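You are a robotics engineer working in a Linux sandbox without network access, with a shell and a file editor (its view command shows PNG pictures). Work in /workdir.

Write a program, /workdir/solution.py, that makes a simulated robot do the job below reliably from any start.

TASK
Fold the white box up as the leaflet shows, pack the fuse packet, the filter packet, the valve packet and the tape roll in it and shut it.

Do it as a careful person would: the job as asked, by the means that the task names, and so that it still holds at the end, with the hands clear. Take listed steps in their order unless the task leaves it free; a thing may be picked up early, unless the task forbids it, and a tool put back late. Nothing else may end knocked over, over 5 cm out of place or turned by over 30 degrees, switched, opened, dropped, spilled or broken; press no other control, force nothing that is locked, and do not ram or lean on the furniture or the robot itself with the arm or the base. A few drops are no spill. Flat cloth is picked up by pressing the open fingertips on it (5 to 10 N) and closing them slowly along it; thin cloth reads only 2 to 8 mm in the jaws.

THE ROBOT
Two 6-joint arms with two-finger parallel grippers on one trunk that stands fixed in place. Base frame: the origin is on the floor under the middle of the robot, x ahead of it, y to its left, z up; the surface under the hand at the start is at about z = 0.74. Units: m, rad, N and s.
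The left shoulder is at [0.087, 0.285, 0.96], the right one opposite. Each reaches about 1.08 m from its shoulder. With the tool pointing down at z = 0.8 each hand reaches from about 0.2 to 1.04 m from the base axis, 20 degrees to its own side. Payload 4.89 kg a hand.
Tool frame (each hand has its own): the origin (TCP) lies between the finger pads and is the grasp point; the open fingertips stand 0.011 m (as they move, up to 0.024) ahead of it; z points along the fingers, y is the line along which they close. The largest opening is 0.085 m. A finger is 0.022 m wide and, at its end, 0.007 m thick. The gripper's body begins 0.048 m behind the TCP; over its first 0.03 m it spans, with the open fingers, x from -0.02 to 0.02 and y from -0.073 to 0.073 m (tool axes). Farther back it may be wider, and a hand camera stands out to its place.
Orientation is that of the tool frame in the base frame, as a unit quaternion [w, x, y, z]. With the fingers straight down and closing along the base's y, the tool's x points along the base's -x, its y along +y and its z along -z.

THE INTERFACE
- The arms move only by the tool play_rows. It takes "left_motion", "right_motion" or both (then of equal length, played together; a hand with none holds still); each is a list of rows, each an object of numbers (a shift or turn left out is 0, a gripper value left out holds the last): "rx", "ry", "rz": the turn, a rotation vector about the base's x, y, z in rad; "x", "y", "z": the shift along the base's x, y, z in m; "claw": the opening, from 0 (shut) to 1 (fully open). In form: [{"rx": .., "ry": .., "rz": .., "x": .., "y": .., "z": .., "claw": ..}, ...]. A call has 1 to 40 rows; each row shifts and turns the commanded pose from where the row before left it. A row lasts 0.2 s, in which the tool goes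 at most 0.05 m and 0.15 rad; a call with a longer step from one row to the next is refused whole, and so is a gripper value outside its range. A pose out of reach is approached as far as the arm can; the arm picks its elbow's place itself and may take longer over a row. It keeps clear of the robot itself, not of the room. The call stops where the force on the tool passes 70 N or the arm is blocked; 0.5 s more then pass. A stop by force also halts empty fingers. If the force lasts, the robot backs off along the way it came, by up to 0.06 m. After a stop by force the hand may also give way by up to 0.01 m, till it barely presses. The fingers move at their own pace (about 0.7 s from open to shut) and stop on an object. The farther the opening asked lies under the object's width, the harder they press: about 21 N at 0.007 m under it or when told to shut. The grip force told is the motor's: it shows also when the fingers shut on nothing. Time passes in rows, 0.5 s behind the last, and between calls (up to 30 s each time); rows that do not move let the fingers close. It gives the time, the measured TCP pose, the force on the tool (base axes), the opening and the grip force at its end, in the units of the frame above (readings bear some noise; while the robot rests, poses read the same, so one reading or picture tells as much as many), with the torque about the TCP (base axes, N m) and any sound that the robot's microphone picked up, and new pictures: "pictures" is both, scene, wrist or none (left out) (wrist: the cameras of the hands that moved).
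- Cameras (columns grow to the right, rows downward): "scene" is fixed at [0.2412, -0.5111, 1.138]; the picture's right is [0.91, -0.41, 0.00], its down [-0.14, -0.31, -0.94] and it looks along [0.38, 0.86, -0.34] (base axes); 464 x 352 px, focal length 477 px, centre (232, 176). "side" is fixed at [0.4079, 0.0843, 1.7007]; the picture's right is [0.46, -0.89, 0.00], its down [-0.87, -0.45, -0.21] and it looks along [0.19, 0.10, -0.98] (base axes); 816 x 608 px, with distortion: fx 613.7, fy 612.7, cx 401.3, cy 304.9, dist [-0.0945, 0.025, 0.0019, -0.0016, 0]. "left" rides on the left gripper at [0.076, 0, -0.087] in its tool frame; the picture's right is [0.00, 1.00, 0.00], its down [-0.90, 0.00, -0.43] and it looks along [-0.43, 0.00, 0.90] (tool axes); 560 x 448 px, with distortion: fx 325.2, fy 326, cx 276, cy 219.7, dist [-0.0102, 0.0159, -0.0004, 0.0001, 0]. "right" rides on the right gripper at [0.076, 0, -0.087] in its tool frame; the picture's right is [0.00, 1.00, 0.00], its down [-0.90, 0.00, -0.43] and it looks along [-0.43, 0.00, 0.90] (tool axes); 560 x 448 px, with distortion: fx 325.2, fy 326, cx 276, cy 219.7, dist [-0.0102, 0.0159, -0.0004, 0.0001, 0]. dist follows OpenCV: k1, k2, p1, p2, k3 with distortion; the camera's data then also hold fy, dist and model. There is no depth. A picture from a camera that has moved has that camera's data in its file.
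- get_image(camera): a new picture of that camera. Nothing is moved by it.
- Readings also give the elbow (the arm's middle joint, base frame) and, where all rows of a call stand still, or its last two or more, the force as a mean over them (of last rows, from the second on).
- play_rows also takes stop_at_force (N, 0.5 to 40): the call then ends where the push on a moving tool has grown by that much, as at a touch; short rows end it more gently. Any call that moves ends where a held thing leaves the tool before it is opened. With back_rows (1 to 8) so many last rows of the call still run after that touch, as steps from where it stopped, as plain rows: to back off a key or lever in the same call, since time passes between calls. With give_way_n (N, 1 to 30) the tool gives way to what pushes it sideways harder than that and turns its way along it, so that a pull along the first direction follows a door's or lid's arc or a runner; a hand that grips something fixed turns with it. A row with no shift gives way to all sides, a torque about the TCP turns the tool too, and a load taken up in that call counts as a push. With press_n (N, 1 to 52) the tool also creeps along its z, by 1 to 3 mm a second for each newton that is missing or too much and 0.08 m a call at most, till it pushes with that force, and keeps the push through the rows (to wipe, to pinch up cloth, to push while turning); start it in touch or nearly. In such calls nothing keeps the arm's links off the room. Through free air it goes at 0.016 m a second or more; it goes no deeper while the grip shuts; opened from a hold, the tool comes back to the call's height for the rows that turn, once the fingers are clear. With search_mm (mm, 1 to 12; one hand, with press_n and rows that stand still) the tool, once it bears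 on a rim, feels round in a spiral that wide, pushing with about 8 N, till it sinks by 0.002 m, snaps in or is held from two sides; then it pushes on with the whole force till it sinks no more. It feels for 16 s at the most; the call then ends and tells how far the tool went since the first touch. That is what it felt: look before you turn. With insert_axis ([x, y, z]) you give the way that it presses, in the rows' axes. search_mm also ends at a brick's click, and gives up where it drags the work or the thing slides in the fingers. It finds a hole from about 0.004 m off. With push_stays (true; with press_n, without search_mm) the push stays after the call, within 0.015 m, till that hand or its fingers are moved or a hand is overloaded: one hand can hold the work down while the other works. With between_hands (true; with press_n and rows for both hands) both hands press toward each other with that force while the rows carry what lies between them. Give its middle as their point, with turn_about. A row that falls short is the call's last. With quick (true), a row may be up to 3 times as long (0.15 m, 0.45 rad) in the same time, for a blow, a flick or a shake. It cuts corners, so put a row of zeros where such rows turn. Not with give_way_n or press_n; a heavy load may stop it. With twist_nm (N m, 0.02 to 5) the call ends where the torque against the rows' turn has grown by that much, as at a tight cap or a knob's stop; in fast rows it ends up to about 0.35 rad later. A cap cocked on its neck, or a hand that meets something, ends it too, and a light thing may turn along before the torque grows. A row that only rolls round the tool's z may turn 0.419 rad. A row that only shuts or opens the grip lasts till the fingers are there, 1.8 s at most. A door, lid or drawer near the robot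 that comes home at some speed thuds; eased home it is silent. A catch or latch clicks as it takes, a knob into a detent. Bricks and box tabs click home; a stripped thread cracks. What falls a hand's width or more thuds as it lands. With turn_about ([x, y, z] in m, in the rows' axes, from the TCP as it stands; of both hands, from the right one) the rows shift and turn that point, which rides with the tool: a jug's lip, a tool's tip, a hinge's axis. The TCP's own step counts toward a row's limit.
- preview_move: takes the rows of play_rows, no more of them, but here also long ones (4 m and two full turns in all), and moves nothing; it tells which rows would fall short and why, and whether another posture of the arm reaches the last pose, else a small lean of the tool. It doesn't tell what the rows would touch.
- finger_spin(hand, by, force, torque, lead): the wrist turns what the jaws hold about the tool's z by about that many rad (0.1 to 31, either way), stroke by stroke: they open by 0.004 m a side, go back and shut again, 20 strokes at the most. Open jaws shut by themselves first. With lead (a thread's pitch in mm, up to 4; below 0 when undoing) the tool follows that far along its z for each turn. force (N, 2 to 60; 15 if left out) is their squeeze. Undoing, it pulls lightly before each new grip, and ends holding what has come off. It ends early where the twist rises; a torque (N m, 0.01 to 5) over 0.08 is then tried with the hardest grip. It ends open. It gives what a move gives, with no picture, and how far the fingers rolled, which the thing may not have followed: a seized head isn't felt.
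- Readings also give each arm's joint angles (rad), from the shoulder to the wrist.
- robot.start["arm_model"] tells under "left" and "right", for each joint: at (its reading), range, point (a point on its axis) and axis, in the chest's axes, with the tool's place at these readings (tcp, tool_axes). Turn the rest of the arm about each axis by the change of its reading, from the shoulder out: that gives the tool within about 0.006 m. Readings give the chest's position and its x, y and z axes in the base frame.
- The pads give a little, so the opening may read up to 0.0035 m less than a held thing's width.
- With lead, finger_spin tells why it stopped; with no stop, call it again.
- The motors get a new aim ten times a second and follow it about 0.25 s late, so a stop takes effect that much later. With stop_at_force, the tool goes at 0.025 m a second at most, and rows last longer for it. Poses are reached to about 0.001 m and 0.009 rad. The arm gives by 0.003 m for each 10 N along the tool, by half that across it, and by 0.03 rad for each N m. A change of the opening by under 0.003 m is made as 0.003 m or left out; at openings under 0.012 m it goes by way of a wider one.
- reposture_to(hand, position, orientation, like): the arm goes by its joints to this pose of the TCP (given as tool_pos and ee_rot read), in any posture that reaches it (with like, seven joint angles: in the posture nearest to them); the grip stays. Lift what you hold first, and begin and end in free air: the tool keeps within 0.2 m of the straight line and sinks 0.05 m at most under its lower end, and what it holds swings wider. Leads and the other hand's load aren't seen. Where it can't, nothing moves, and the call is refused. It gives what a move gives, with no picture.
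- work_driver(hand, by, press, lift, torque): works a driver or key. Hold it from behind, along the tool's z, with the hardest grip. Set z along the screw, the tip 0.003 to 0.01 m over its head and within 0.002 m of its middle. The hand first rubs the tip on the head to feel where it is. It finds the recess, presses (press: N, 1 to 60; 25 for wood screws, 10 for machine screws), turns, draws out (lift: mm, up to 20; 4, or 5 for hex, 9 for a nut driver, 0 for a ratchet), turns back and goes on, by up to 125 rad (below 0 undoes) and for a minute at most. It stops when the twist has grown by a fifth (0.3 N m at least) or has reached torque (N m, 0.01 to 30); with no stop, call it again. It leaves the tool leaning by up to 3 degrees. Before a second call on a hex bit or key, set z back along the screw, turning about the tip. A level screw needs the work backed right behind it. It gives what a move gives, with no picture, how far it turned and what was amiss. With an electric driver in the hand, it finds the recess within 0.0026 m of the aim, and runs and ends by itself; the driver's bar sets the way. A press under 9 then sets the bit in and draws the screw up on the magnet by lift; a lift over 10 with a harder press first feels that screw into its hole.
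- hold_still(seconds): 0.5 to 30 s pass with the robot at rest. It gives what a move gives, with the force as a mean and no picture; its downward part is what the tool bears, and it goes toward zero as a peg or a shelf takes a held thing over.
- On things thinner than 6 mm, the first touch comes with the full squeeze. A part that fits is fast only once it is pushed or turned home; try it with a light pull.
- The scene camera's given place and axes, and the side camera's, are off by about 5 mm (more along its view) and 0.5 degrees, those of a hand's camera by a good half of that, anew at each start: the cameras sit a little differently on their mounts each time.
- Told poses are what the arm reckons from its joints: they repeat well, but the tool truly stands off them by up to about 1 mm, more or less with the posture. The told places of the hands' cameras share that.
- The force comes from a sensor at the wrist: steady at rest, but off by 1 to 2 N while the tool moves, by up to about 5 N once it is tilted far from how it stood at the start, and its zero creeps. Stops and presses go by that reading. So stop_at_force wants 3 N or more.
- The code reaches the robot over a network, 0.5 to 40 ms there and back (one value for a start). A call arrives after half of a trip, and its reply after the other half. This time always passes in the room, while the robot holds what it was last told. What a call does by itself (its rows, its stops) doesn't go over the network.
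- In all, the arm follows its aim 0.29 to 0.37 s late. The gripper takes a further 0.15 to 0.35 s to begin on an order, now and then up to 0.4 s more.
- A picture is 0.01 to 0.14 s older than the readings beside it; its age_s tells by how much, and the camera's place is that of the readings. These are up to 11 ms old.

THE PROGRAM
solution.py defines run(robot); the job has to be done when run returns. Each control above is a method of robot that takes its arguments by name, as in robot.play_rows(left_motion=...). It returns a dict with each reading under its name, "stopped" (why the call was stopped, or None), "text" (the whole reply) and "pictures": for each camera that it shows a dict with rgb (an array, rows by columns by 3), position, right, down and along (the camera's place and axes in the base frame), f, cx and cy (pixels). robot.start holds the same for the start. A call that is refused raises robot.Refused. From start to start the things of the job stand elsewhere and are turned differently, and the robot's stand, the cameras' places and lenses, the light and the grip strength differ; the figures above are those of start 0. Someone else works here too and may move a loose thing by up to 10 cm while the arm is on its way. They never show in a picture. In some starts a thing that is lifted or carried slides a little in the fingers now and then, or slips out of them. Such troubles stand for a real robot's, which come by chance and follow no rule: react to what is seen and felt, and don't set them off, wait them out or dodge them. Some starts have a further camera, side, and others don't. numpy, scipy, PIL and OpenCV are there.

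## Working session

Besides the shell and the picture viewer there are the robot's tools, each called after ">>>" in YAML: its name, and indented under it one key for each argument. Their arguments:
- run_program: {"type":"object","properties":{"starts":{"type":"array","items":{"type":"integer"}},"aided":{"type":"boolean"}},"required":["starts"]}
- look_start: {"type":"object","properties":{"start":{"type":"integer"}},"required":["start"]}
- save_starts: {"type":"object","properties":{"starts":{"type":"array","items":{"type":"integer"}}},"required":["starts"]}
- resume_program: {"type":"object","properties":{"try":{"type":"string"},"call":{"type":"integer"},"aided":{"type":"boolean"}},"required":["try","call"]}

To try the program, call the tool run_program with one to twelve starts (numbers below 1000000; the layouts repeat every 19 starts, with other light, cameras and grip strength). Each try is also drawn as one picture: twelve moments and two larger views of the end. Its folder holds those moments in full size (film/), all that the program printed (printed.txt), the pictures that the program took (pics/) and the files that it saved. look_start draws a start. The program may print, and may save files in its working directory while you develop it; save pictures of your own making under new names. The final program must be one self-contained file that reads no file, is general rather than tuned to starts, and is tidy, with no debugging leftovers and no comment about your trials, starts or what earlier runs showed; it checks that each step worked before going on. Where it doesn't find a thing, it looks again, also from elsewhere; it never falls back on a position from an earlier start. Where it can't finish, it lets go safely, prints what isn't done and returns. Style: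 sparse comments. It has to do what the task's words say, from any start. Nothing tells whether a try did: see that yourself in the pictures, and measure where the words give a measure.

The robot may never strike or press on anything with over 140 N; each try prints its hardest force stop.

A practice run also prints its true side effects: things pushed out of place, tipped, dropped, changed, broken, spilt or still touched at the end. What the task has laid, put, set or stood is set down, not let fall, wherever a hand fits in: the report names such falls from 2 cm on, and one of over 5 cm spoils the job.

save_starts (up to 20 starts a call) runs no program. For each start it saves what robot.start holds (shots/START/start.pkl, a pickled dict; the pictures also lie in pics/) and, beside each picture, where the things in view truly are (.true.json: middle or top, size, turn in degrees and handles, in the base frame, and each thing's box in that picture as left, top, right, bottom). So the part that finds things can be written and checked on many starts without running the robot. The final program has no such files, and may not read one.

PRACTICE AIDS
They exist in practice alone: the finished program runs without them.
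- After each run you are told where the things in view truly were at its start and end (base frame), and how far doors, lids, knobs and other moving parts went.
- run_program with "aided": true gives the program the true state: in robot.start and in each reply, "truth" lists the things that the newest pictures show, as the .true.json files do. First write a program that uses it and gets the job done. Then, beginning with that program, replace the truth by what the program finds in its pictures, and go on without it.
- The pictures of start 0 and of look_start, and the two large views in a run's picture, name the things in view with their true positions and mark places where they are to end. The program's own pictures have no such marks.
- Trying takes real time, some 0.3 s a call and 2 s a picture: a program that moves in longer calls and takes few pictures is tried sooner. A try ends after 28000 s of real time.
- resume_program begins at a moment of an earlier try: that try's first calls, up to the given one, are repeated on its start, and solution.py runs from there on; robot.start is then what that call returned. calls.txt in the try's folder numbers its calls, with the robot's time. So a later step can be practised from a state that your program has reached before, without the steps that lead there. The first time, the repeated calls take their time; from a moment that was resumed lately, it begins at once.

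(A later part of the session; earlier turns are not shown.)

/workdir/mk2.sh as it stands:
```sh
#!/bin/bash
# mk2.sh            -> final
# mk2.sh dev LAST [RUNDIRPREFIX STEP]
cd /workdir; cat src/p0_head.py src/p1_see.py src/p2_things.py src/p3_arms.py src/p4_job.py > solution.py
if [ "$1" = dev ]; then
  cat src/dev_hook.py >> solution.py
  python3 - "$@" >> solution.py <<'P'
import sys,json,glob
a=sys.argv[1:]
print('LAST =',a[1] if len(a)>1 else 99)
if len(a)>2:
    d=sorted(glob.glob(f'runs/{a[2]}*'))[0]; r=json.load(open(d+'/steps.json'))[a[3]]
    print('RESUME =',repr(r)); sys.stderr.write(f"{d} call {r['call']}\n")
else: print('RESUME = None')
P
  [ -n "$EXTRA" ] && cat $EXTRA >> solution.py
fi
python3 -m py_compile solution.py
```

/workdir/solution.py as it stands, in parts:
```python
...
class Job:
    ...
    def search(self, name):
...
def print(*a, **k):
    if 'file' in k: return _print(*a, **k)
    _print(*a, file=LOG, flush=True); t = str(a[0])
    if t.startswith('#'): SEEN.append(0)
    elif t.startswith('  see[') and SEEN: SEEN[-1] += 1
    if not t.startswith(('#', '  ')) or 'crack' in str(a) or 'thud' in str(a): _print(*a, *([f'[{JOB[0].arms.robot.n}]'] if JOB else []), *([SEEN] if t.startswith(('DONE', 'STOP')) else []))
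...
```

>>> run_program:
  starts: [104,107,110,114,115,116]
  aided: true

```text
start 104: the program ran to its end; ended at 188 s after 86 calls; force stops 0; side effects: none; picture: runs/072_start104/film.png
truly, at the start (base frame, m): white box middle [0.398, 0.204, 0.741], turned -34.0 degrees; fuse packet middle [0.68, 0.279, 0.748], turned -76.0 degrees; white box inside top [0.399, 0.205, 0.743], turned -34.0 degrees; filter packet middle [0.669, 0.49, 0.749], turned 125.0 degrees; valve packet middle [0.683, 0.39, 0.749], turned -176.0 degrees; tape roll middle [0.644, 0.166, 0.748], turned 123.0 degrees; white box right front ear middle [0.434, 0.05, 0.741], turned to -0.0 degrees (shut 90.0, open 0.0); white box right side middle [0.494, 0.14, 0.741], turned to 0.0 degrees (shut 90.0, open 0.0); white box left lid wing middle [0.426, 0.436, 0.741], turned to 0.0 degrees (shut 90.0, open 0.0); heater bar middle [0.658, -0.16, 0.746], turned 0.0 degrees; white box right back ear middle [0.552, 0.227, 0.741], turned to 0.0 degrees (shut 90.0, open 0.0); white box lid flap middle [0.566, 0.455, 0.741], turned to 0.0 degrees (shut 90.0, open 0.0); white box lid middle [0.512, 0.375, 0.741], turned to 0.0 degrees (shut 90.0, open 0.0); white box left back ear middle [0.36, 0.355, 0.741], turned to 0.0 degrees (shut 90.0, open 0.0); white box front wall middle [0.339, 0.116, 0.741], turned to -0.0 degrees (shut 90.0, open 0.0); drip tray middle [0.658, -0.205, 0.747], turned 0.0 degrees
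truly, at the end (base frame, m): white box middle [0.406, 0.021, 0.742], turned 0.0 degrees; fuse packet middle [0.36, -0.346, 0.748], turned 0.0 degrees; white box inside top [0.406, 0.022, 0.743], turned 0.0 degrees; filter packet middle [0.438, -0.345, 0.749], turned -180.0 degrees; valve packet middle [0.36, -0.27, 0.749], turned -180.0 degrees; tape roll middle [0.439, -0.27, 0.748], turned 121.0 degrees; white box front wall middle [0.406, -0.085, 0.742], turned to 0.2 degrees (shut 90.0, open 0.0); white box wall top middle [0.406, -0.112, 0.742], turned to -0.0 degrees (shut 90.0, open 0.0); white box lid middle [0.406, 0.227, 0.741], turned to 0.0 degrees (shut 90.0, open 0.0); white box lid flap middle [0.406, 0.323, 0.742], turned to 0.0 degrees (shut 90.0, open 0.0); white box inner wall middle [0.406, -0.139, 0.742], turned to -0.0 degrees (shut 90.0, open 0.0); white box right front ear middle [0.521, -0.087, 0.742], turned to 0.0 degrees (shut 90.0, open 0.0); white box right lid wing middle [0.511, 0.23, 0.742], turned to 0.3 degrees (shut 90.0, open 0.0); white box left lid wing middle [0.3, 0.23, 0.742], turned to 0.1 degrees (shut 90.0, open 0.0); white box left front ear middle [0.29, -0.087, 0.742], turned to 0.1 degrees (shut 90.0, open 0.0); white box back wall middle [0.406, 0.127, 0.742], turned to -0.0 degrees (shut 90.0, open 0.0)
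truly, parts that move: white box right front ear turns from 90 (shut) to 0 (open) degrees: -0 at the start, -0 to -0 on the way, 0 at the end; white box right side turns from 90 (shut) to 0 (open) degrees: 0 at the start, 0 to 0 on the way, 0 at the end; white box left lid wing turns from 90 (shut) to 0 (open) degrees: 0 at the start, 0 to 0.1 on the way, 0.1 at the end; white box right back ear turns from 90 (shut) to 0 (open) degrees: 0 at the start, 0 to 0 on the way, 0 at the end; white box lid flap turns from 90 (shut) to 0 (open) degrees: 0 at the start, 0 to 0.5 on the way, 0 at the end; white box lid turns from 90 (shut) to 0 (open) degrees: 0 at the start, 0 to 0.3 on the way, 0 at the end; white box left back ear turns from 90 (shut) to 0 (open) degrees: 0 at the start, 0 to 0 on the way, 0 at the end; white box front wall turns from 90 (shut) to 0 (open) degrees: -0 at the start, -0 to 0.2 on the way, 0.2 at the end
Interrupted: the fingers met something beside the valve packet [31]

start 107: the program ran to its end; ended at 154 s after 73 calls; force stops 0; side effects: none; picture: runs/072_start107/film.png
truly, at the start (base frame, m): white box middle [0.405, 0.164, 0.742], turned -20.0 degrees; fuse packet middle [0.678, 0.267, 0.748], turned -9.0 degrees; white box inside top [0.405, 0.166, 0.743], turned -20.0 degrees; filter packet middle [0.636, 0.176, 0.749], turned -105.0 degrees; valve packet middle [0.605, 0.015, 0.749], turned -141.0 degrees; tape roll middle [0.62, -0.07, 0.748], turned 53.0 degrees; white box lid flap middle [0.507, 0.449, 0.741], turned to -0.0 degrees (shut 90.0, open 0.0); white box right lid wing middle [0.575, 0.326, 0.741], turned to 0.0 degrees (shut 90.0, open 0.0); white box lid middle [0.474, 0.358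, 0.741], turned to 0.1 degrees (shut 90.0, open 0.0); white box right back ear middle [0.549, 0.224, 0.742], turned to -0.0 degrees (shut 90.0, open 0.0); white box left lid wing middle [0.376, 0.397, 0.741], turned to 0.0 degrees (shut 90.0, open 0.0); white box back wall middle [0.441, 0.264, 0.742], turned to -0.1 degrees (shut 90.0, open 0.0); white box right front ear middle [0.477, 0.024, 0.742], turned to 0.0 degrees (shut 90.0, open 0.0); heater bar middle [0.658, -0.21, 0.746], turned 0.0 degrees; white box left back ear middle [0.332, 0.302, 0.742], turned to -0.0 degrees (shut 90.0, open 0.0); drip tray middle [0.658, -0.255, 0.747], turned 0.0 degrees
truly, at the end (base frame, m): white box middle [0.406, 0.021, 0.741], turned 0.0 degrees; fuse packet middle [0.359, -0.346, 0.748], turned 0.0 degrees; white box inside top [0.406, 0.022, 0.743], turned 0.0 degrees; filter packet middle [0.44, -0.345, 0.749], turned -180.0 degrees; valve packet middle [0.36, -0.271, 0.749], turned -180.0 degrees; tape roll middle [0.439, -0.27, 0.748], turned 55.0 degrees; white box front wall middle [0.406, -0.085, 0.742], turned to 0.0 degrees (shut 90.0, open 0.0); white box wall top middle [0.405, -0.113, 0.742], turned to 0.0 degrees (shut 90.0, open 0.0); white box lid middle [0.406, 0.227, 0.741], turned to 0.0 degrees (shut 90.0, open 0.0); white box lid flap middle [0.406, 0.323, 0.742], turned to 0.0 degrees (shut 90.0, open 0.0); white box inner wall middle [0.405, -0.14, 0.742], turned to 0.2 degrees (shut 90.0, open 0.0); white box left lid wing middle [0.3, 0.23, 0.742], turned to 0.0 degrees (shut 90.0, open 0.0); white box right lid wing middle [0.511, 0.23, 0.742], turned to 0.0 degrees (shut 90.0, open 0.0); white box right front ear middle [0.521, -0.087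, 0.742], turned to 0.0 degrees (shut 90.0, open 0.0); white box left front ear middle [0.29, -0.087, 0.742], turned to 0.0 degrees (shut 90.0, open 0.0); white box back wall middle [0.406, 0.126, 0.741], turned to -0.0 degrees (shut 90.0, open 0.0)
truly, parts that move: white box lid flap turns from 90 (shut) to 0 (open) degrees: -0 at the start, -0 to 0.4 on the way, 0 at the end; white box right lid wing turns from 90 (shut) to 0 (open) degrees: 0 at the start, 0 to 0 on the way, 0 at the end; white box lid turns from 90 (shut) to 0 (open) degrees: 0.1 at the start, 0 to 0.1 on the way, 0 at the end; white box right back ear turns from 90 (shut) to 0 (open) degrees: -0 at the start, -0 to -0 on the way, -0 at the end; white box left lid wing turns from 90 (shut) to 0 (open) degrees: 0 at the start, 0 to 0 on the way, 0 at the end; white box back wall turns from 90 (shut) to 0 (open) degrees: -0.1 at the start, -0.1 to -0 on the way, -0 at the end; white box right front ear turns from 90 (shut) to 0 (open) degrees: 0 at the start, 0 to 0 on the way, 0 at the end; white box left back ear turns from 90 (shut) to 0 (open) degrees: -0 at the start, -0 to -0 on the way, -0 at the end

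start 110: the program ran to its end; ended at 181 s after 82 calls; force stops 0; side effects: none; picture: runs/072_start110/film.png
truly, at the start (base frame, m): white box middle [0.334, 0.198, 0.741], turned -15.0 degrees; fuse packet middle [0.626, 0.466, 0.748], turned 73.0 degrees; white box inside top [0.335, 0.2, 0.743], turned -15.0 degrees; filter packet middle [0.577, 0.285, 0.749], turned 83.0 degrees; valve packet middle [0.57, 0.132, 0.749], turned 140.0 degrees; tape roll middle [0.519, 0.056, 0.748], turned -116.0 degrees; heater bar middle [0.608, -0.16, 0.746], turned 0.0 degrees; white box right front ear middle [0.418, 0.065, 0.741], turned to -0.0 degrees (shut 90.0, open 0.0); white box lid flap middle [0.412, 0.49, 0.741], turned to 0.0 degrees (shut 90.0, open 0.0); drip tray middle [0.608, -0.205, 0.747], turned 0.0 degrees; box leaflet middle [0.784, 0.171, 0.873], turned -93.0 degrees; white box right side middle [0.446, 0.168, 0.741], turned to 0.0 degrees (shut 90.0, open 0.0); white box right lid wing middle [0.49, 0.373, 0.741], turned to 0.0 degrees (shut 90.0, open 0.0); oblong gasket middle [0.608, -0.265, 0.746], turned 0.0 degrees; white box lid middle [0.387, 0.397, 0.741], turned to 0.0 degrees (shut 90.0, open 0.0); white box wall top middle [0.3, 0.069, 0.741], turned to -0.0 degrees (shut 90.0, open 0.0)
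truly, at the end (base frame, m): white box middle [0.39, 0.021, 0.741], turned 0.0 degrees; fuse packet middle [0.359, -0.346, 0.748], turned 0.0 degrees; white box inside top [0.39, 0.023, 0.743], turned 0.0 degrees; filter packet middle [0.439, -0.347, 0.749], turned 0.0 degrees; valve packet middle [0.361, -0.27, 0.749], turned 180.0 degrees; tape roll middle [0.441, -0.271, 0.748], turned -113.0 degrees; white box front wall middle [0.39, -0.085, 0.742], turned to 0.0 degrees (shut 90.0, open 0.0); white box wall top middle [0.39, -0.112, 0.742], turned to -0.0 degrees (shut 90.0, open 0.0); white box lid flap middle [0.39, 0.323, 0.742], turned to 0.0 degrees (shut 90.0, open 0.0); white box lid middle [0.39, 0.227, 0.742], turned to -0.0 degrees (shut 90.0, open 0.0); white box inner wall middle [0.391, -0.139, 0.742], turned to 0.0 degrees (shut 90.0, open 0.0); white box right lid wing middle [0.495, 0.231, 0.742], turned to 0.0 degrees (shut 90.0, open 0.0); white box left front ear middle [0.275, -0.087, 0.742], turned to 0.1 degrees (shut 90.0, open 0.0); white box left lid wing middle [0.284, 0.23, 0.742], turned to 0.0 degrees (shut 90.0, open 0.0); white box right front ear middle [0.506, -0.086, 0.742], turned to 0.1 degrees (shut 90.0, open 0.0); white box back wall middle [0.39, 0.127, 0.742], turned to 0.0 degrees (shut 90.0, open 0.0)
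truly, parts that move: white box right front ear turns from 90 (shut) to 0 (open) degrees: -0 at the start, -0 to 0.1 on the way, 0.1 at the end; white box lid flap turns from 90 (shut) to 0 (open) degrees: 0 at the start, 0 to 0.6 on the way, 0 at the end; white box right side turns from 90 (shut) to 0 (open) degrees: 0 at the start, 0 to 0.2 on the way, 0.2 at the end; white box right lid wing turns from 90 (shut) to 0 (open) degrees: 0 at the start, 0 to 0 on the way, 0 at the end; white box lid turns from 90 (shut) to 0 (open) degrees: 0 at the start, 0 to 0.5 on the way, -0 at the end; white box wall top turns from 90 (shut) to 0 (open) degrees: -0 at the start, -0 to -0 on the way, -0 at the end; white box right back ear turns from 90 (shut) to 0 (open) degrees: 0 at the start, 0 to 0 on the way, 0 at the end; white box back wall turns from 90 (shut) to 0 (open) degrees: -0 at the start, -0 to -0 on the way, 0 at the end

start 114: the program ran to its end; ended at 159 s after 73 calls; force stops 0; side effects: none; picture: runs/072_start114/film.png
truly, at the start (base frame, m): white box middle [0.522, 0.152, 0.741], turned 6.0 degrees; fuse packet middle [0.692, 0.445, 0.748], turned 167.0 degrees; white box inside top [0.522, 0.154, 0.743], turned 6.0 degrees; filter packet middle [0.735, 0.221, 0.749], turned -12.0 degrees; valve packet middle [0.734, 0.082, 0.749], turned -7.0 degrees; tape roll middle [0.668, -0.051, 0.748], turned -104.0 degrees; white box inner wall middle [0.538, -0.007, 0.741], turned to 0.0 degrees (shut 90.0, open 0.0); white box wall top middle [0.535, 0.02, 0.741], turned to -0.0 degrees (shut 90.0, open 0.0); white box front wall middle [0.532, 0.047, 0.741], turned to -0.0 degrees (shut 90.0, open 0.0); white box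 right front ear middle [0.647, 0.056, 0.741], turned to -0.0 degrees (shut 90.0, open 0.0); white box left front ear middle [0.417, 0.034, 0.741], turned to -0.0 degrees (shut 90.0, open 0.0); white box lid middle [0.502, 0.357, 0.741], turned to 0.0 degrees (shut 90.0, open 0.0); white box right lid wing middle [0.607, 0.371, 0.741], turned to 0.0 degrees (shut 90.0, open 0.0); white box lid flap middle [0.493, 0.453, 0.741], turned to 0.0 degrees (shut 90.0, open 0.0); heater bar middle [0.708, -0.21, 0.746], turned 0.0 degrees; white box right side middle [0.637, 0.163, 0.741], turned to 0.0 degrees (shut 90.0, open 0.0)
truly, at the end (base frame, m): white box middle [0.455, 0.021, 0.741], turned 0.0 degrees; fuse packet middle [0.358, -0.345, 0.748], turned 180.0 degrees; white box inside top [0.455, 0.022, 0.743], turned 0.0 degrees; filter packet middle [0.439, -0.346, 0.749], turned 0.0 degrees; valve packet middle [0.358, -0.27, 0.749], turned 0.0 degrees; tape roll middle [0.441, -0.27, 0.748], turned -105.0 degrees; white box front wall middle [0.455, -0.085, 0.742], turned to 0.1 degrees (shut 90.0, open 0.0); white box wall top middle [0.455, -0.113, 0.742], turned to 0.0 degrees (shut 90.0, open 0.0); white box lid middle [0.454, 0.227, 0.741], turned to 0.0 degrees (shut 90.0, open 0.0); white box lid flap middle [0.454, 0.323, 0.742], turned to 0.0 degrees (shut 90.0, open 0.0); white box inner wall middle [0.455, -0.14, 0.742], turned to -0.0 degrees (shut 90.0, open 0.0); white box left lid wing middle [0.349, 0.23, 0.742], turned to 0.0 degrees (shut 90.0, open 0.0); white box left front ear middle [0.339, -0.087, 0.742], turned to 0.0 degrees (shut 90.0, open 0.0); white box right lid wing middle [0.56, 0.23, 0.742], turned to 0.0 degrees (shut 90.0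, open 0.0); white box right front ear middle [0.57, -0.087, 0.742], turned to 0.0 degrees (shut 90.0, open 0.0); white box back wall middle [0.454, 0.126, 0.741], turned to -0.0 degrees (shut 90.0, open 0.0)
truly, parts that move: white box inner wall turns from 90 (shut) to 0 (open) degrees: 0 at the start, 0 to 0 on the way, -0 at the end; white box wall top turns from 90 (shut) to 0 (open) degrees: -0 at the start, -0 to -0 on the way, 0 at the end; white box front wall turns from 90 (shut) to 0 (open) degrees: -0 at the start, -0 to 0.1 on the way, 0.1 at the end; white box right front ear turns from 90 (shut) to 0 (open) degrees: -0 at the start, -0 to -0 on the way, 0 at the end; white box left front ear turns from 90 (shut) to 0 (open) degrees: -0 at the start, -0 to -0 on the way, 0 at the end; white box lid turns from 90 (shut) to 0 (open) degrees: 0 at the start, 0 to 0 on the way, 0 at the end; white box right lid wing turns from 90 (shut) to 0 (open) degrees: 0 at the start, 0 to 0 on the way, 0 at the end; white box lid flap turns from 90 (shut) to 0 (open) degrees: 0 at the start, 0 to 0 on the way, 0 at the end

start 115: the program ran to its end; ended at 228 s after 111 calls; force stops 0; side effects: none; picture: runs/072_start115/film.png
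truly, at the start (base frame, m): white box middle [0.448, 0.011, 0.741], turned 36.0 degrees; fuse packet middle [0.614, 0.26, 0.748], turned 2.0 degrees; white box inside top [0.447, 0.012, 0.743], turned 36.0 degrees; filter packet middle [0.671, 0.097, 0.749], turned 142.0 degrees; valve packet middle [0.737, 0.244, 0.749], turned -162.0 degrees; tape roll middle [0.703, -0.078, 0.748], turned 64.0 degrees; heater bar middle [0.708, -0.26, 0.746], turned 0.0 degrees; drip tray middle [0.708, -0.305, 0.747], turned 0.0 degrees; white box inner wall middle [0.542, -0.119, 0.741], turned to -0.0 degrees (shut 90.0, open 0.0); white box wall top middle [0.526, -0.097, 0.741], turned to -0.0 degrees (shut 90.0, open 0.0); oblong gasket middle [0.708, -0.365, 0.746], turned 0.0 degrees; white box front wall middle [0.51, -0.075, 0.741], turned to -0.0 degrees (shut 90.0, open 0.0); white box left front ear middle [0.418, -0.144, 0.741], turned to -0.0 degrees (shut 90.0, open 0.0); white box right front ear middle [0.605, -0.008, 0.741], turned to -0.0 degrees (shut 90.0, open 0.0); box leaflet middle [0.909, 0.146, 0.873], turned -90.0 degrees; dark lid middle [0.708, -0.453, 0.752], turned 0.0 degrees
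truly, at the end (base frame, m): white box middle [0.454, 0.021, 0.741], turned 0.0 degrees; fuse packet middle [0.359, -0.345, 0.748], turned 0.0 degrees; white box inside top [0.454, 0.023, 0.743], turned 0.0 degrees; filter packet middle [0.438, -0.346, 0.749], turned -180.0 degrees; valve packet middle [0.359, -0.271, 0.749], turned -180.0 degrees; tape roll middle [0.44, -0.269, 0.748], turned 67.0 degrees; white box front wall middle [0.454, -0.085, 0.742], turned to 0.4 degrees (shut 90.0, open 0.0); white box wall top middle [0.454, -0.112, 0.742], turned to 0.0 degrees (shut 90.0, open 0.0); white box lid flap middle [0.454, 0.323, 0.742], turned to 0.0 degrees (shut 90.0, open 0.0); white box lid middle [0.454, 0.227, 0.741], turned to 0.0 degrees (shut 90.0, open 0.0); white box inner wall middle [0.454, -0.139, 0.742], turned to -0.0 degrees (shut 90.0, open 0.0); white box left front ear middle [0.338, -0.086, 0.742], turned to 0.0 degrees (shut 90.0, open 0.0); white box right front ear middle [0.569, -0.087, 0.742], turned to 0.0 degrees (shut 90.0, open 0.0); white box right lid wing middle [0.56, 0.23, 0.742], turned to 0.1 degrees (shut 90.0, open 0.0); white box left lid wing middle [0.349, 0.23, 0.742], turned to 0.0 degrees (shut 90.0, open 0.0); white box back wall middle [0.454, 0.127, 0.741], turned to -0.0 degrees (shut 90.0, open 0.0)
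truly, parts that move: white box inner wall turns from 90 (shut) to 0 (open) degrees: -0 at the start, -0 to -0 on the way, -0 at the end; white box wall top turns from 90 (shut) to 0 (open) degrees: -0 at the start, -0 to -0 on the way, 0 at the end; white box front wall turns from 90 (shut) to 0 (open) degrees: -0 at the start, -0 to 0.4 on the way, 0.4 at the end; white box left front ear turns from 90 (shut) to 0 (open) degrees: -0 at the start, -0 to -0 on the way, 0 at the end; white box right front ear turns from 90 (shut) to 0 (open) degrees: -0 at the start, -0 to -0 on the way, 0 at the end; white box right side turns from 90 (shut) to 0 (open) degrees: 0 at the start, 0 to 0 on the way, 0 at the end; white box right back ear turns from 90 (shut) to 0 (open) degrees: 0 at the start, 0 to 0 on the way, 0 at the end; white box right lid wing turns from 90 (shut) to 0 (open) degrees: 0 at the start, 0 to 0.1 on the way, 0.1 at the end
Interrupted: stopped in row 5 (right hand): the held thing left the tool; the commanded pose is now the measured one [12]
Interrupted: stopped in row 8 (left hand): the held thing left the tool; the commanded pose is now the measured one [45]
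Interrupted: the grip missed the fuse packet [67]

start 116: the program ran to its end; ended at 185 s after 89 calls; force stops 0; side effects: none; picture: runs/072_start116/film.png
truly, at the start (base frame, m): white box middle [0.413, 0.128, 0.741], turned 32.0 degrees; fuse packet middle [0.537, 0.309, 0.748], turned -94.0 degrees; white box inside top [0.412, 0.13, 0.743], turned 32.0 degrees; filter packet middle [0.6, 0.208, 0.749], turned 98.0 degrees; valve packet middle [0.681, 0.055, 0.749], turned 112.0 degrees; tape roll middle [0.67, -0.068, 0.748], turned -32.0 degrees; heater bar middle [0.658, -0.26, 0.746], turned 0.0 degrees; drip tray middle [0.658, -0.305, 0.747], turned 0.0 degrees; oblong gasket middle [0.658, -0.365, 0.746], turned 0.0 degrees; dark lid middle [0.658, -0.453, 0.752], turned 0.0 degrees; white box right lid wing middle [0.392, 0.362, 0.741], turned to 0.0 degrees (shut 90.0, open 0.0); white box right back ear middle [0.456, 0.279, 0.741], turned to 0.0 degrees (shut 90.0, open 0.0); white box inner wall middle [0.497, -0.008, 0.741], turned to -0.0 degrees (shut 90.0, open 0.0); white box lid middle [0.304, 0.304, 0.741], turned to -0.0 degrees (shut 90.0, open 0.0); white box right side middle [0.511, 0.189, 0.741], turned to 0.0 degrees (shut 90.0, open 0.0); white box wall top middle [0.483, 0.015, 0.741], turned to -0.0 degrees (shut 90.0, open 0.0)
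truly, at the end (base frame, m): white box middle [0.405, 0.021, 0.741], turned 0.0 degrees; fuse packet middle [0.359, -0.345, 0.748], turned -179.0 degrees; white box inside top [0.405, 0.023, 0.743], turned 0.0 degrees; filter packet middle [0.439, -0.346, 0.749], turned 180.0 degrees; valve packet middle [0.359, -0.271, 0.749], turned 179.0 degrees; tape roll middle [0.439, -0.269, 0.748], turned -31.0 degrees; white box front wall middle [0.405, -0.085, 0.742], turned to 0.2 degrees (shut 90.0, open 0.0); white box wall top middle [0.405, -0.112, 0.742], turned to -0.0 degrees (shut 90.0, open 0.0); white box lid flap middle [0.406, 0.323, 0.742], turned to 0.0 degrees (shut 90.0, open 0.0); white box lid middle [0.406, 0.227, 0.741], turned to 0.0 degrees (shut 90.0, open 0.0); white box inner wall middle [0.405, -0.139, 0.742], turned to -0.0 degrees (shut 90.0, open 0.0); white box right front ear middle [0.52, -0.087, 0.742], turned to 0.0 degrees (shut 90.0, open 0.0); white box left lid wing middle [0.3, 0.231, 0.742], turned to 0.1 degrees (shut 90.0, open 0.0); white box right lid wing middle [0.511, 0.23, 0.742], turned to 0.1 degrees (shut 90.0, open 0.0); white box left front ear middle [0.289, -0.086, 0.742], turned to 0.0 degrees (shut 90.0, open 0.0); white box back wall middle [0.406, 0.127, 0.741], turned to -0.0 degrees (shut 90.0, open 0.0)
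truly, parts that move: white box right lid wing turns from 90 (shut) to 0 (open) degrees: 0 at the start, 0 to 0.1 on the way, 0.1 at the end; white box right back ear turns from 90 (shut) to 0 (open) degrees: 0 at the start, 0 to 0.1 on the way, 0.1 at the end; white box inner wall turns from 90 (shut) to 0 (open) degrees: -0 at the start, -0 to -0 on the way, -0 at the end; white box lid turns from 90 (shut) to 0 (open) degrees: -0 at the start, -0 to 0.4 on the way, 0 at the end; white box right side turns from 90 (shut) to 0 (open) degrees: 0 at the start, 0 to 0.1 on the way, 0.1 at the end; white box wall top turns from 90 (shut) to 0 (open) degrees: -0 at the start, -0 to -0 on the way, -0 at the end; white box lid flap turns from 90 (shut) to 0 (open) degrees: 0 at the start, 0 to 0.1 on the way, 0 at the end; white box back wall turns from 90 (shut) to 0 (open) degrees: -0 at the start, -0 to -0 on the way, -0 at the end
Interrupted: the grip missed the valve packet [23]
```

```bash
cd /workdir && for s in runs/072_start*; do echo $s; grep -E "shift_blank square" $s/moves.txt | awk '(NR%7==3||NR%7==5||NR%7==6)' | cut -c1-190 | sed 's/shift_blank square_blank//;s/o0.0//g'; done; sed -n '26,36p' runs/072_start104/moves.txt | cut -c1-250
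```

```text
runs/072_start104
61 133.9  L[-28.2 346.4   3. ] F[-1.1 -0.3  3.7]  R[   0.7 -204.5    2.9] F[-0.1  0.7  0.9] 
63 136.2  L[-28.8 334.3   3.6] F[5.  8.9 0.1]  R[   0.4 -192.5    3.1] F[-5.7 -9.4  0.4] 
64 143.0  L[-97.8 112.4   5. ] F[1.8 2.6 6. ]  R[ 214.8 -304.     4.1] F[-0.5  1.3  0.4] 
70 153.4  L[ 48.4 346.7   0.2] F[-0.1 -0.2  1.3]  R[   1.  -205.5    0.3] F[0.4 0.7 1. ] 
72 155.7  L[ 48.7 334.2   1. ] F[ 1.9  8.3 -0.1]  R[   0.3 -192.7    0.5] F[-1.9 -9.1  3. ] 
73 158.0  L[ 32.6 309.9   1. ] F[ 1.3  8.2 -0.2]  R[  55.3 -218.4    0.6] F[-1.7 -7.5  1.2] 
runs/072_start107
57 115.9  L[  3.  346.8   1.6] F[0.7 0.2 3.3]  R[  -0.  -204.4    1.6] F[-0.1 -0.9  4.1] 
59 118.2  L[  2.6 334.2   2.1] F[ 4.   9.1 -0.5]  R[  -0.4 -192.1    1.3] F[ -2.  -10.    6.6] 
60 123.7  L[-60.2 182.6   2.2] F[ 1.  11.9  3.1]  R[ 114.4 -313.7    1.5] F[ -0.2 -10.6   1.9] 
runs/072_start110
57 125.2  L[ 51.1 345.6   3. ] F[-0.2  0.5  4.2]  R[   0.2 -204.2    2.3] F[-0.3  0.3  2.8] 
59 127.6  L[ 52.5 333.9   3.7] F[ 4.4 11.2 -0.2]  R[  -1.2 -192.8    2.3] F[ -3.8 -10.5   1.9] 
60 133.1  L[ 64.  176.8   4.4] F[ 1.6 11.5  3.6]  R[ 149.1 -343.7    2.4] F[-1.4 -7.3  1.8] 
66 144.6  L[ 53.5 346.2  -0.1] F[-0.3 -0.1  0.9]  R[   0.3 -204.3   -0.1] F[-0.4  0.1  2.5] 
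68 147.0  L[ 54.  334.7   0.8] F[ 1.5 11.5  0. ]  R[  -0.4 -192.3   -0.3] F[ -3.4 -12.7   3.7] 
69 149.3  L[ 30.6 334.7   1.7] F[ 1.6 12.6  0.3]  R[   3.  -194.1    0. ] F[ -2.7 -12.    2.7] 
runs/072_start114
57 122.9  L[ 14.5 346.7   2.2] F[0.2 0.5 3.1]  R[  -0.5 -205.2    0. ] F[ 0.2 -0.2  1.2] 
59 125.2  L[ 14.7 334.4   2.4] F[-0.2 10.3  0.6]  R[   0.4 -192.8    0. ] F[  0.9 -10.7   1.9] 
60 129.0  L[-33.6 207.    2.5] F[ 0.3 12.5  2. ]  R[ -98.3 -316.    -0.1] F[  0.1 -11.5   0.5] 
runs/072_start115
86 174.4  L[ 55.5 346.    2.4] F[-0.1 -0.5  1. ]  R[   0.3 -204.8    0. ] F[0.9 0.2 1.9] 
88 176.7  L[ 55.3 333.7   2.6] F[-5.5 11.6  0.9]  R[  -0.6 -194.     0.7] F[  6.7 -11.3   1.1] 
89 182.2  L[249.8 240.2   4.2] F[-2.1 -1.6  4.7]  R[ -99.9 -147.8    0.9] F[0.4 0.2 0.9] 
95 192.7  L[ 39.2 346.1   0. ] F[-0.2 -0.7 -1.9]  R[   0.5 -204.6    0.2] F[0.4 0.5 0.9] 
97 195.0  L[ 40.2 334.1   0.9] F[-0.4 10.5 -1.7]  R[   0.3 -192.8    0.4] F[ -0.1 -11.2   0.5] 
98 197.2  L[ 52.6 315.8   1. ] F[ 0.3 11.4 -1.3]  R[ -10.2 -208.3    1.1] F[ -0.2 -10.8   0.4] 
runs/072_start116
64 131.8  L[ 54.8 346.6   3.3] F[-0.2 -0.2  4.1]  R[   0.3 -204.5    0.1] F[-0.7 -2.   4.1] 
66 134.1  L[ 55.6 334.3   3.5] F[-5.1 11.3  3.1]  R[  -0.  -192.6    0. ] F[  5.4 -11.2   1.3] 
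67 139.5  L[157.5 164.2   5.3] F[-1.9  2.1  7.9]  R[-163.6 -248.9    0.1] F[0.3 0.  0. ] 
73 150.3  L[ 55.3 346.6  -0.1] F[-1.4 -0.3  3.4]  R[   0.2 -204.9   -0.2] F[-0.5  0.9  2.1] 
75 152.5  L[ 56.  334.4   1. ] F[-1.2 13.1  0.4]  R[  -0.4 -192.3    0.1] F[ -0.2 -12.7   3.4] 
76 154.7  L[ 71.1 302.6   1.3] F[ 0.3 12.1  0.2]  R[ -39.7 -215.8    0. ] F[ -1.  -11.1   2.2] 
26 57.8 grip set_down L[ 274.6 -476.5    4.1] F[-0.3 -0.2 -0.1] o44.8g0 R[ 500.9 -653.1  360. ] F[0.  0.2 0.4] o85.1g0
27 59.3 rise set_down L[ 274.4 -476.2  100. ] F[ 0.   0.  -0.3] o44.8g0 R[ 500.9 -653.1  360. ] F[-0.1  0.1  0.5] o85.1g0
28 64.7 look sight L[134.3 314.8 100.1] F[0.  0.2 0. ] o84.7g0 R[ 501.  -653.1  360. ] F[-0.1  0.2  0.5] o85.1g0
29 66.2 take fetch L[133.2 313.   68.6] F[ 0.  -0.3  0.1] o54.9 R[ 501.  -653.1  360. ] F[-0.2  0.   0.5] o85.1g0
30 67.5 take fetch L[133.3 313.   25.6] F[ 0.1 -0.3  0.4] o54.9 R[ 500.9 -653.1  360. ] F[-0.2  0.1  0.4] o85.1g0
31 69.1 take fetch L[133.2 312.9  14.6] F[-0.1 -0.7  1.3] o54.9 R[ 500.9 -653.1  360.1] F[-0.2  0.1  0.8] o85.1g0 stopped in row 5 (left hand): the force on the tool changed by as much as was asked; the commanded pose now lies on the row's line, as f
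32 71.3 rise let_go L[132.9 313.   99.4] F[-0.1 -0.3 -0.5] o54.9g0 R[ 501.  -653.1  360. ] F[-0.1  0.2  0.8] o85.1g0
33 73.4 look sight L[133.1 313.   99.5] F[-0.4 -0.1 -0.5] o85.1g0 R[ 500.9 -653.1  360. ] F[-0.4  0.4  0.7] o85.1g0
34 74.9 look sight L[118.9 340.3  99.7] F[-0.1 -0.6 -0.3] o85.1 R[ 501.  -653.   360.1] F[0.1 0.2 0.9] o85.1g0
35 78.0 take fetch L[119.  339.7  68.5] F[ 0.  -0.1  0. ] o68.3g0 R[ 501.  -653.1  360. ] F[0.3 0.2 0.8] o85.1
36 79.2 take fetch L[119.2 340.   25.5] F[-0.3 -0.6 -0.2] o68.3g0 R[ 500.9 -653.1  360.1] F[0.1 0.5 0.8] o85.1
```

```bash
cd /workdir; ./mk2.sh && wc solution.py && awk 'length>120{print FILENAME":"FNR": "length}' src/p*.py; python3 -m pyflakes solution.py 2>&1 | head; python3 - <<'E'
import ast,re
s=open('/workdir/solution.py').read(); t=ast.parse(s)
names=[n.name for n in ast.walk(t) if isinstance(n,(ast.FunctionDef,ast.ClassDef))]
for n in t.body:
    if isinstance(n,ast.Assign):
        names+=[x.id for tg in n.targets for x in ast.walk(tg) if isinstance(x,ast.Name)]
print([n for n in names if len(re.findall(r'\b'+n+r'\b',s))<2])
print([l for l in s.split('\n') if re.search(r'\bopen\(|truth|print\(',l)])
E
grep -n "#" solution.py
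```

```text
 1308  7641 64500 solution.py
src/p3_arms.py:96: 121
src/p3_arms.py:186: 121
src/p4_job.py:97: 122
src/p4_job.py:290: 122
src/p4_job.py:388: 128
src/p4_job.py:394: 130
python3.13: No module named pyflakes
['run', '__getitem__']
["                print('Interrupted:', trouble)", "                print('Interrupted:', trouble)", "                print('Interrupted:', trouble)", "            print('Not done:', '; '.join(name for name, _ in STEPS[index:]))", "    print('The box is folded, packed and shut.')"]
45:# ---------------------------------------------------------------- the blank's shape
170:# ---------------------------------------------------------------- pictures
247:# ---------------------------------------------------------------- finding the box
378:# ---------------------------------------------------------------- finding the goods
380:# Each one's size, and tests of its colour by the logs of red and blue over green; later tests allow for glare.
465:# ---------------------------------------------------------------- the arms
598:# ---------------------------------------------------------------- finger poses, in the box's axes
714:# ---------------------------------------------------------------- the job
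723:# Where the two hands look from: each one's v, and their height.
726:# Who folds which panel, pushing how far into its edge, and where and how the other hand pins the card meanwhile.
748:    # ------------------------------------------------------------ common moves
807:    # ------------------------------------------------------------ looking round
847:    # ------------------------------------------------------------ handling the goods
973:    # ------------------------------------------------------------ laying the blank straight
1033:    # ------------------------------------------------------------ folding
1179:    # ------------------------------------------------------------ packing and shutting
```

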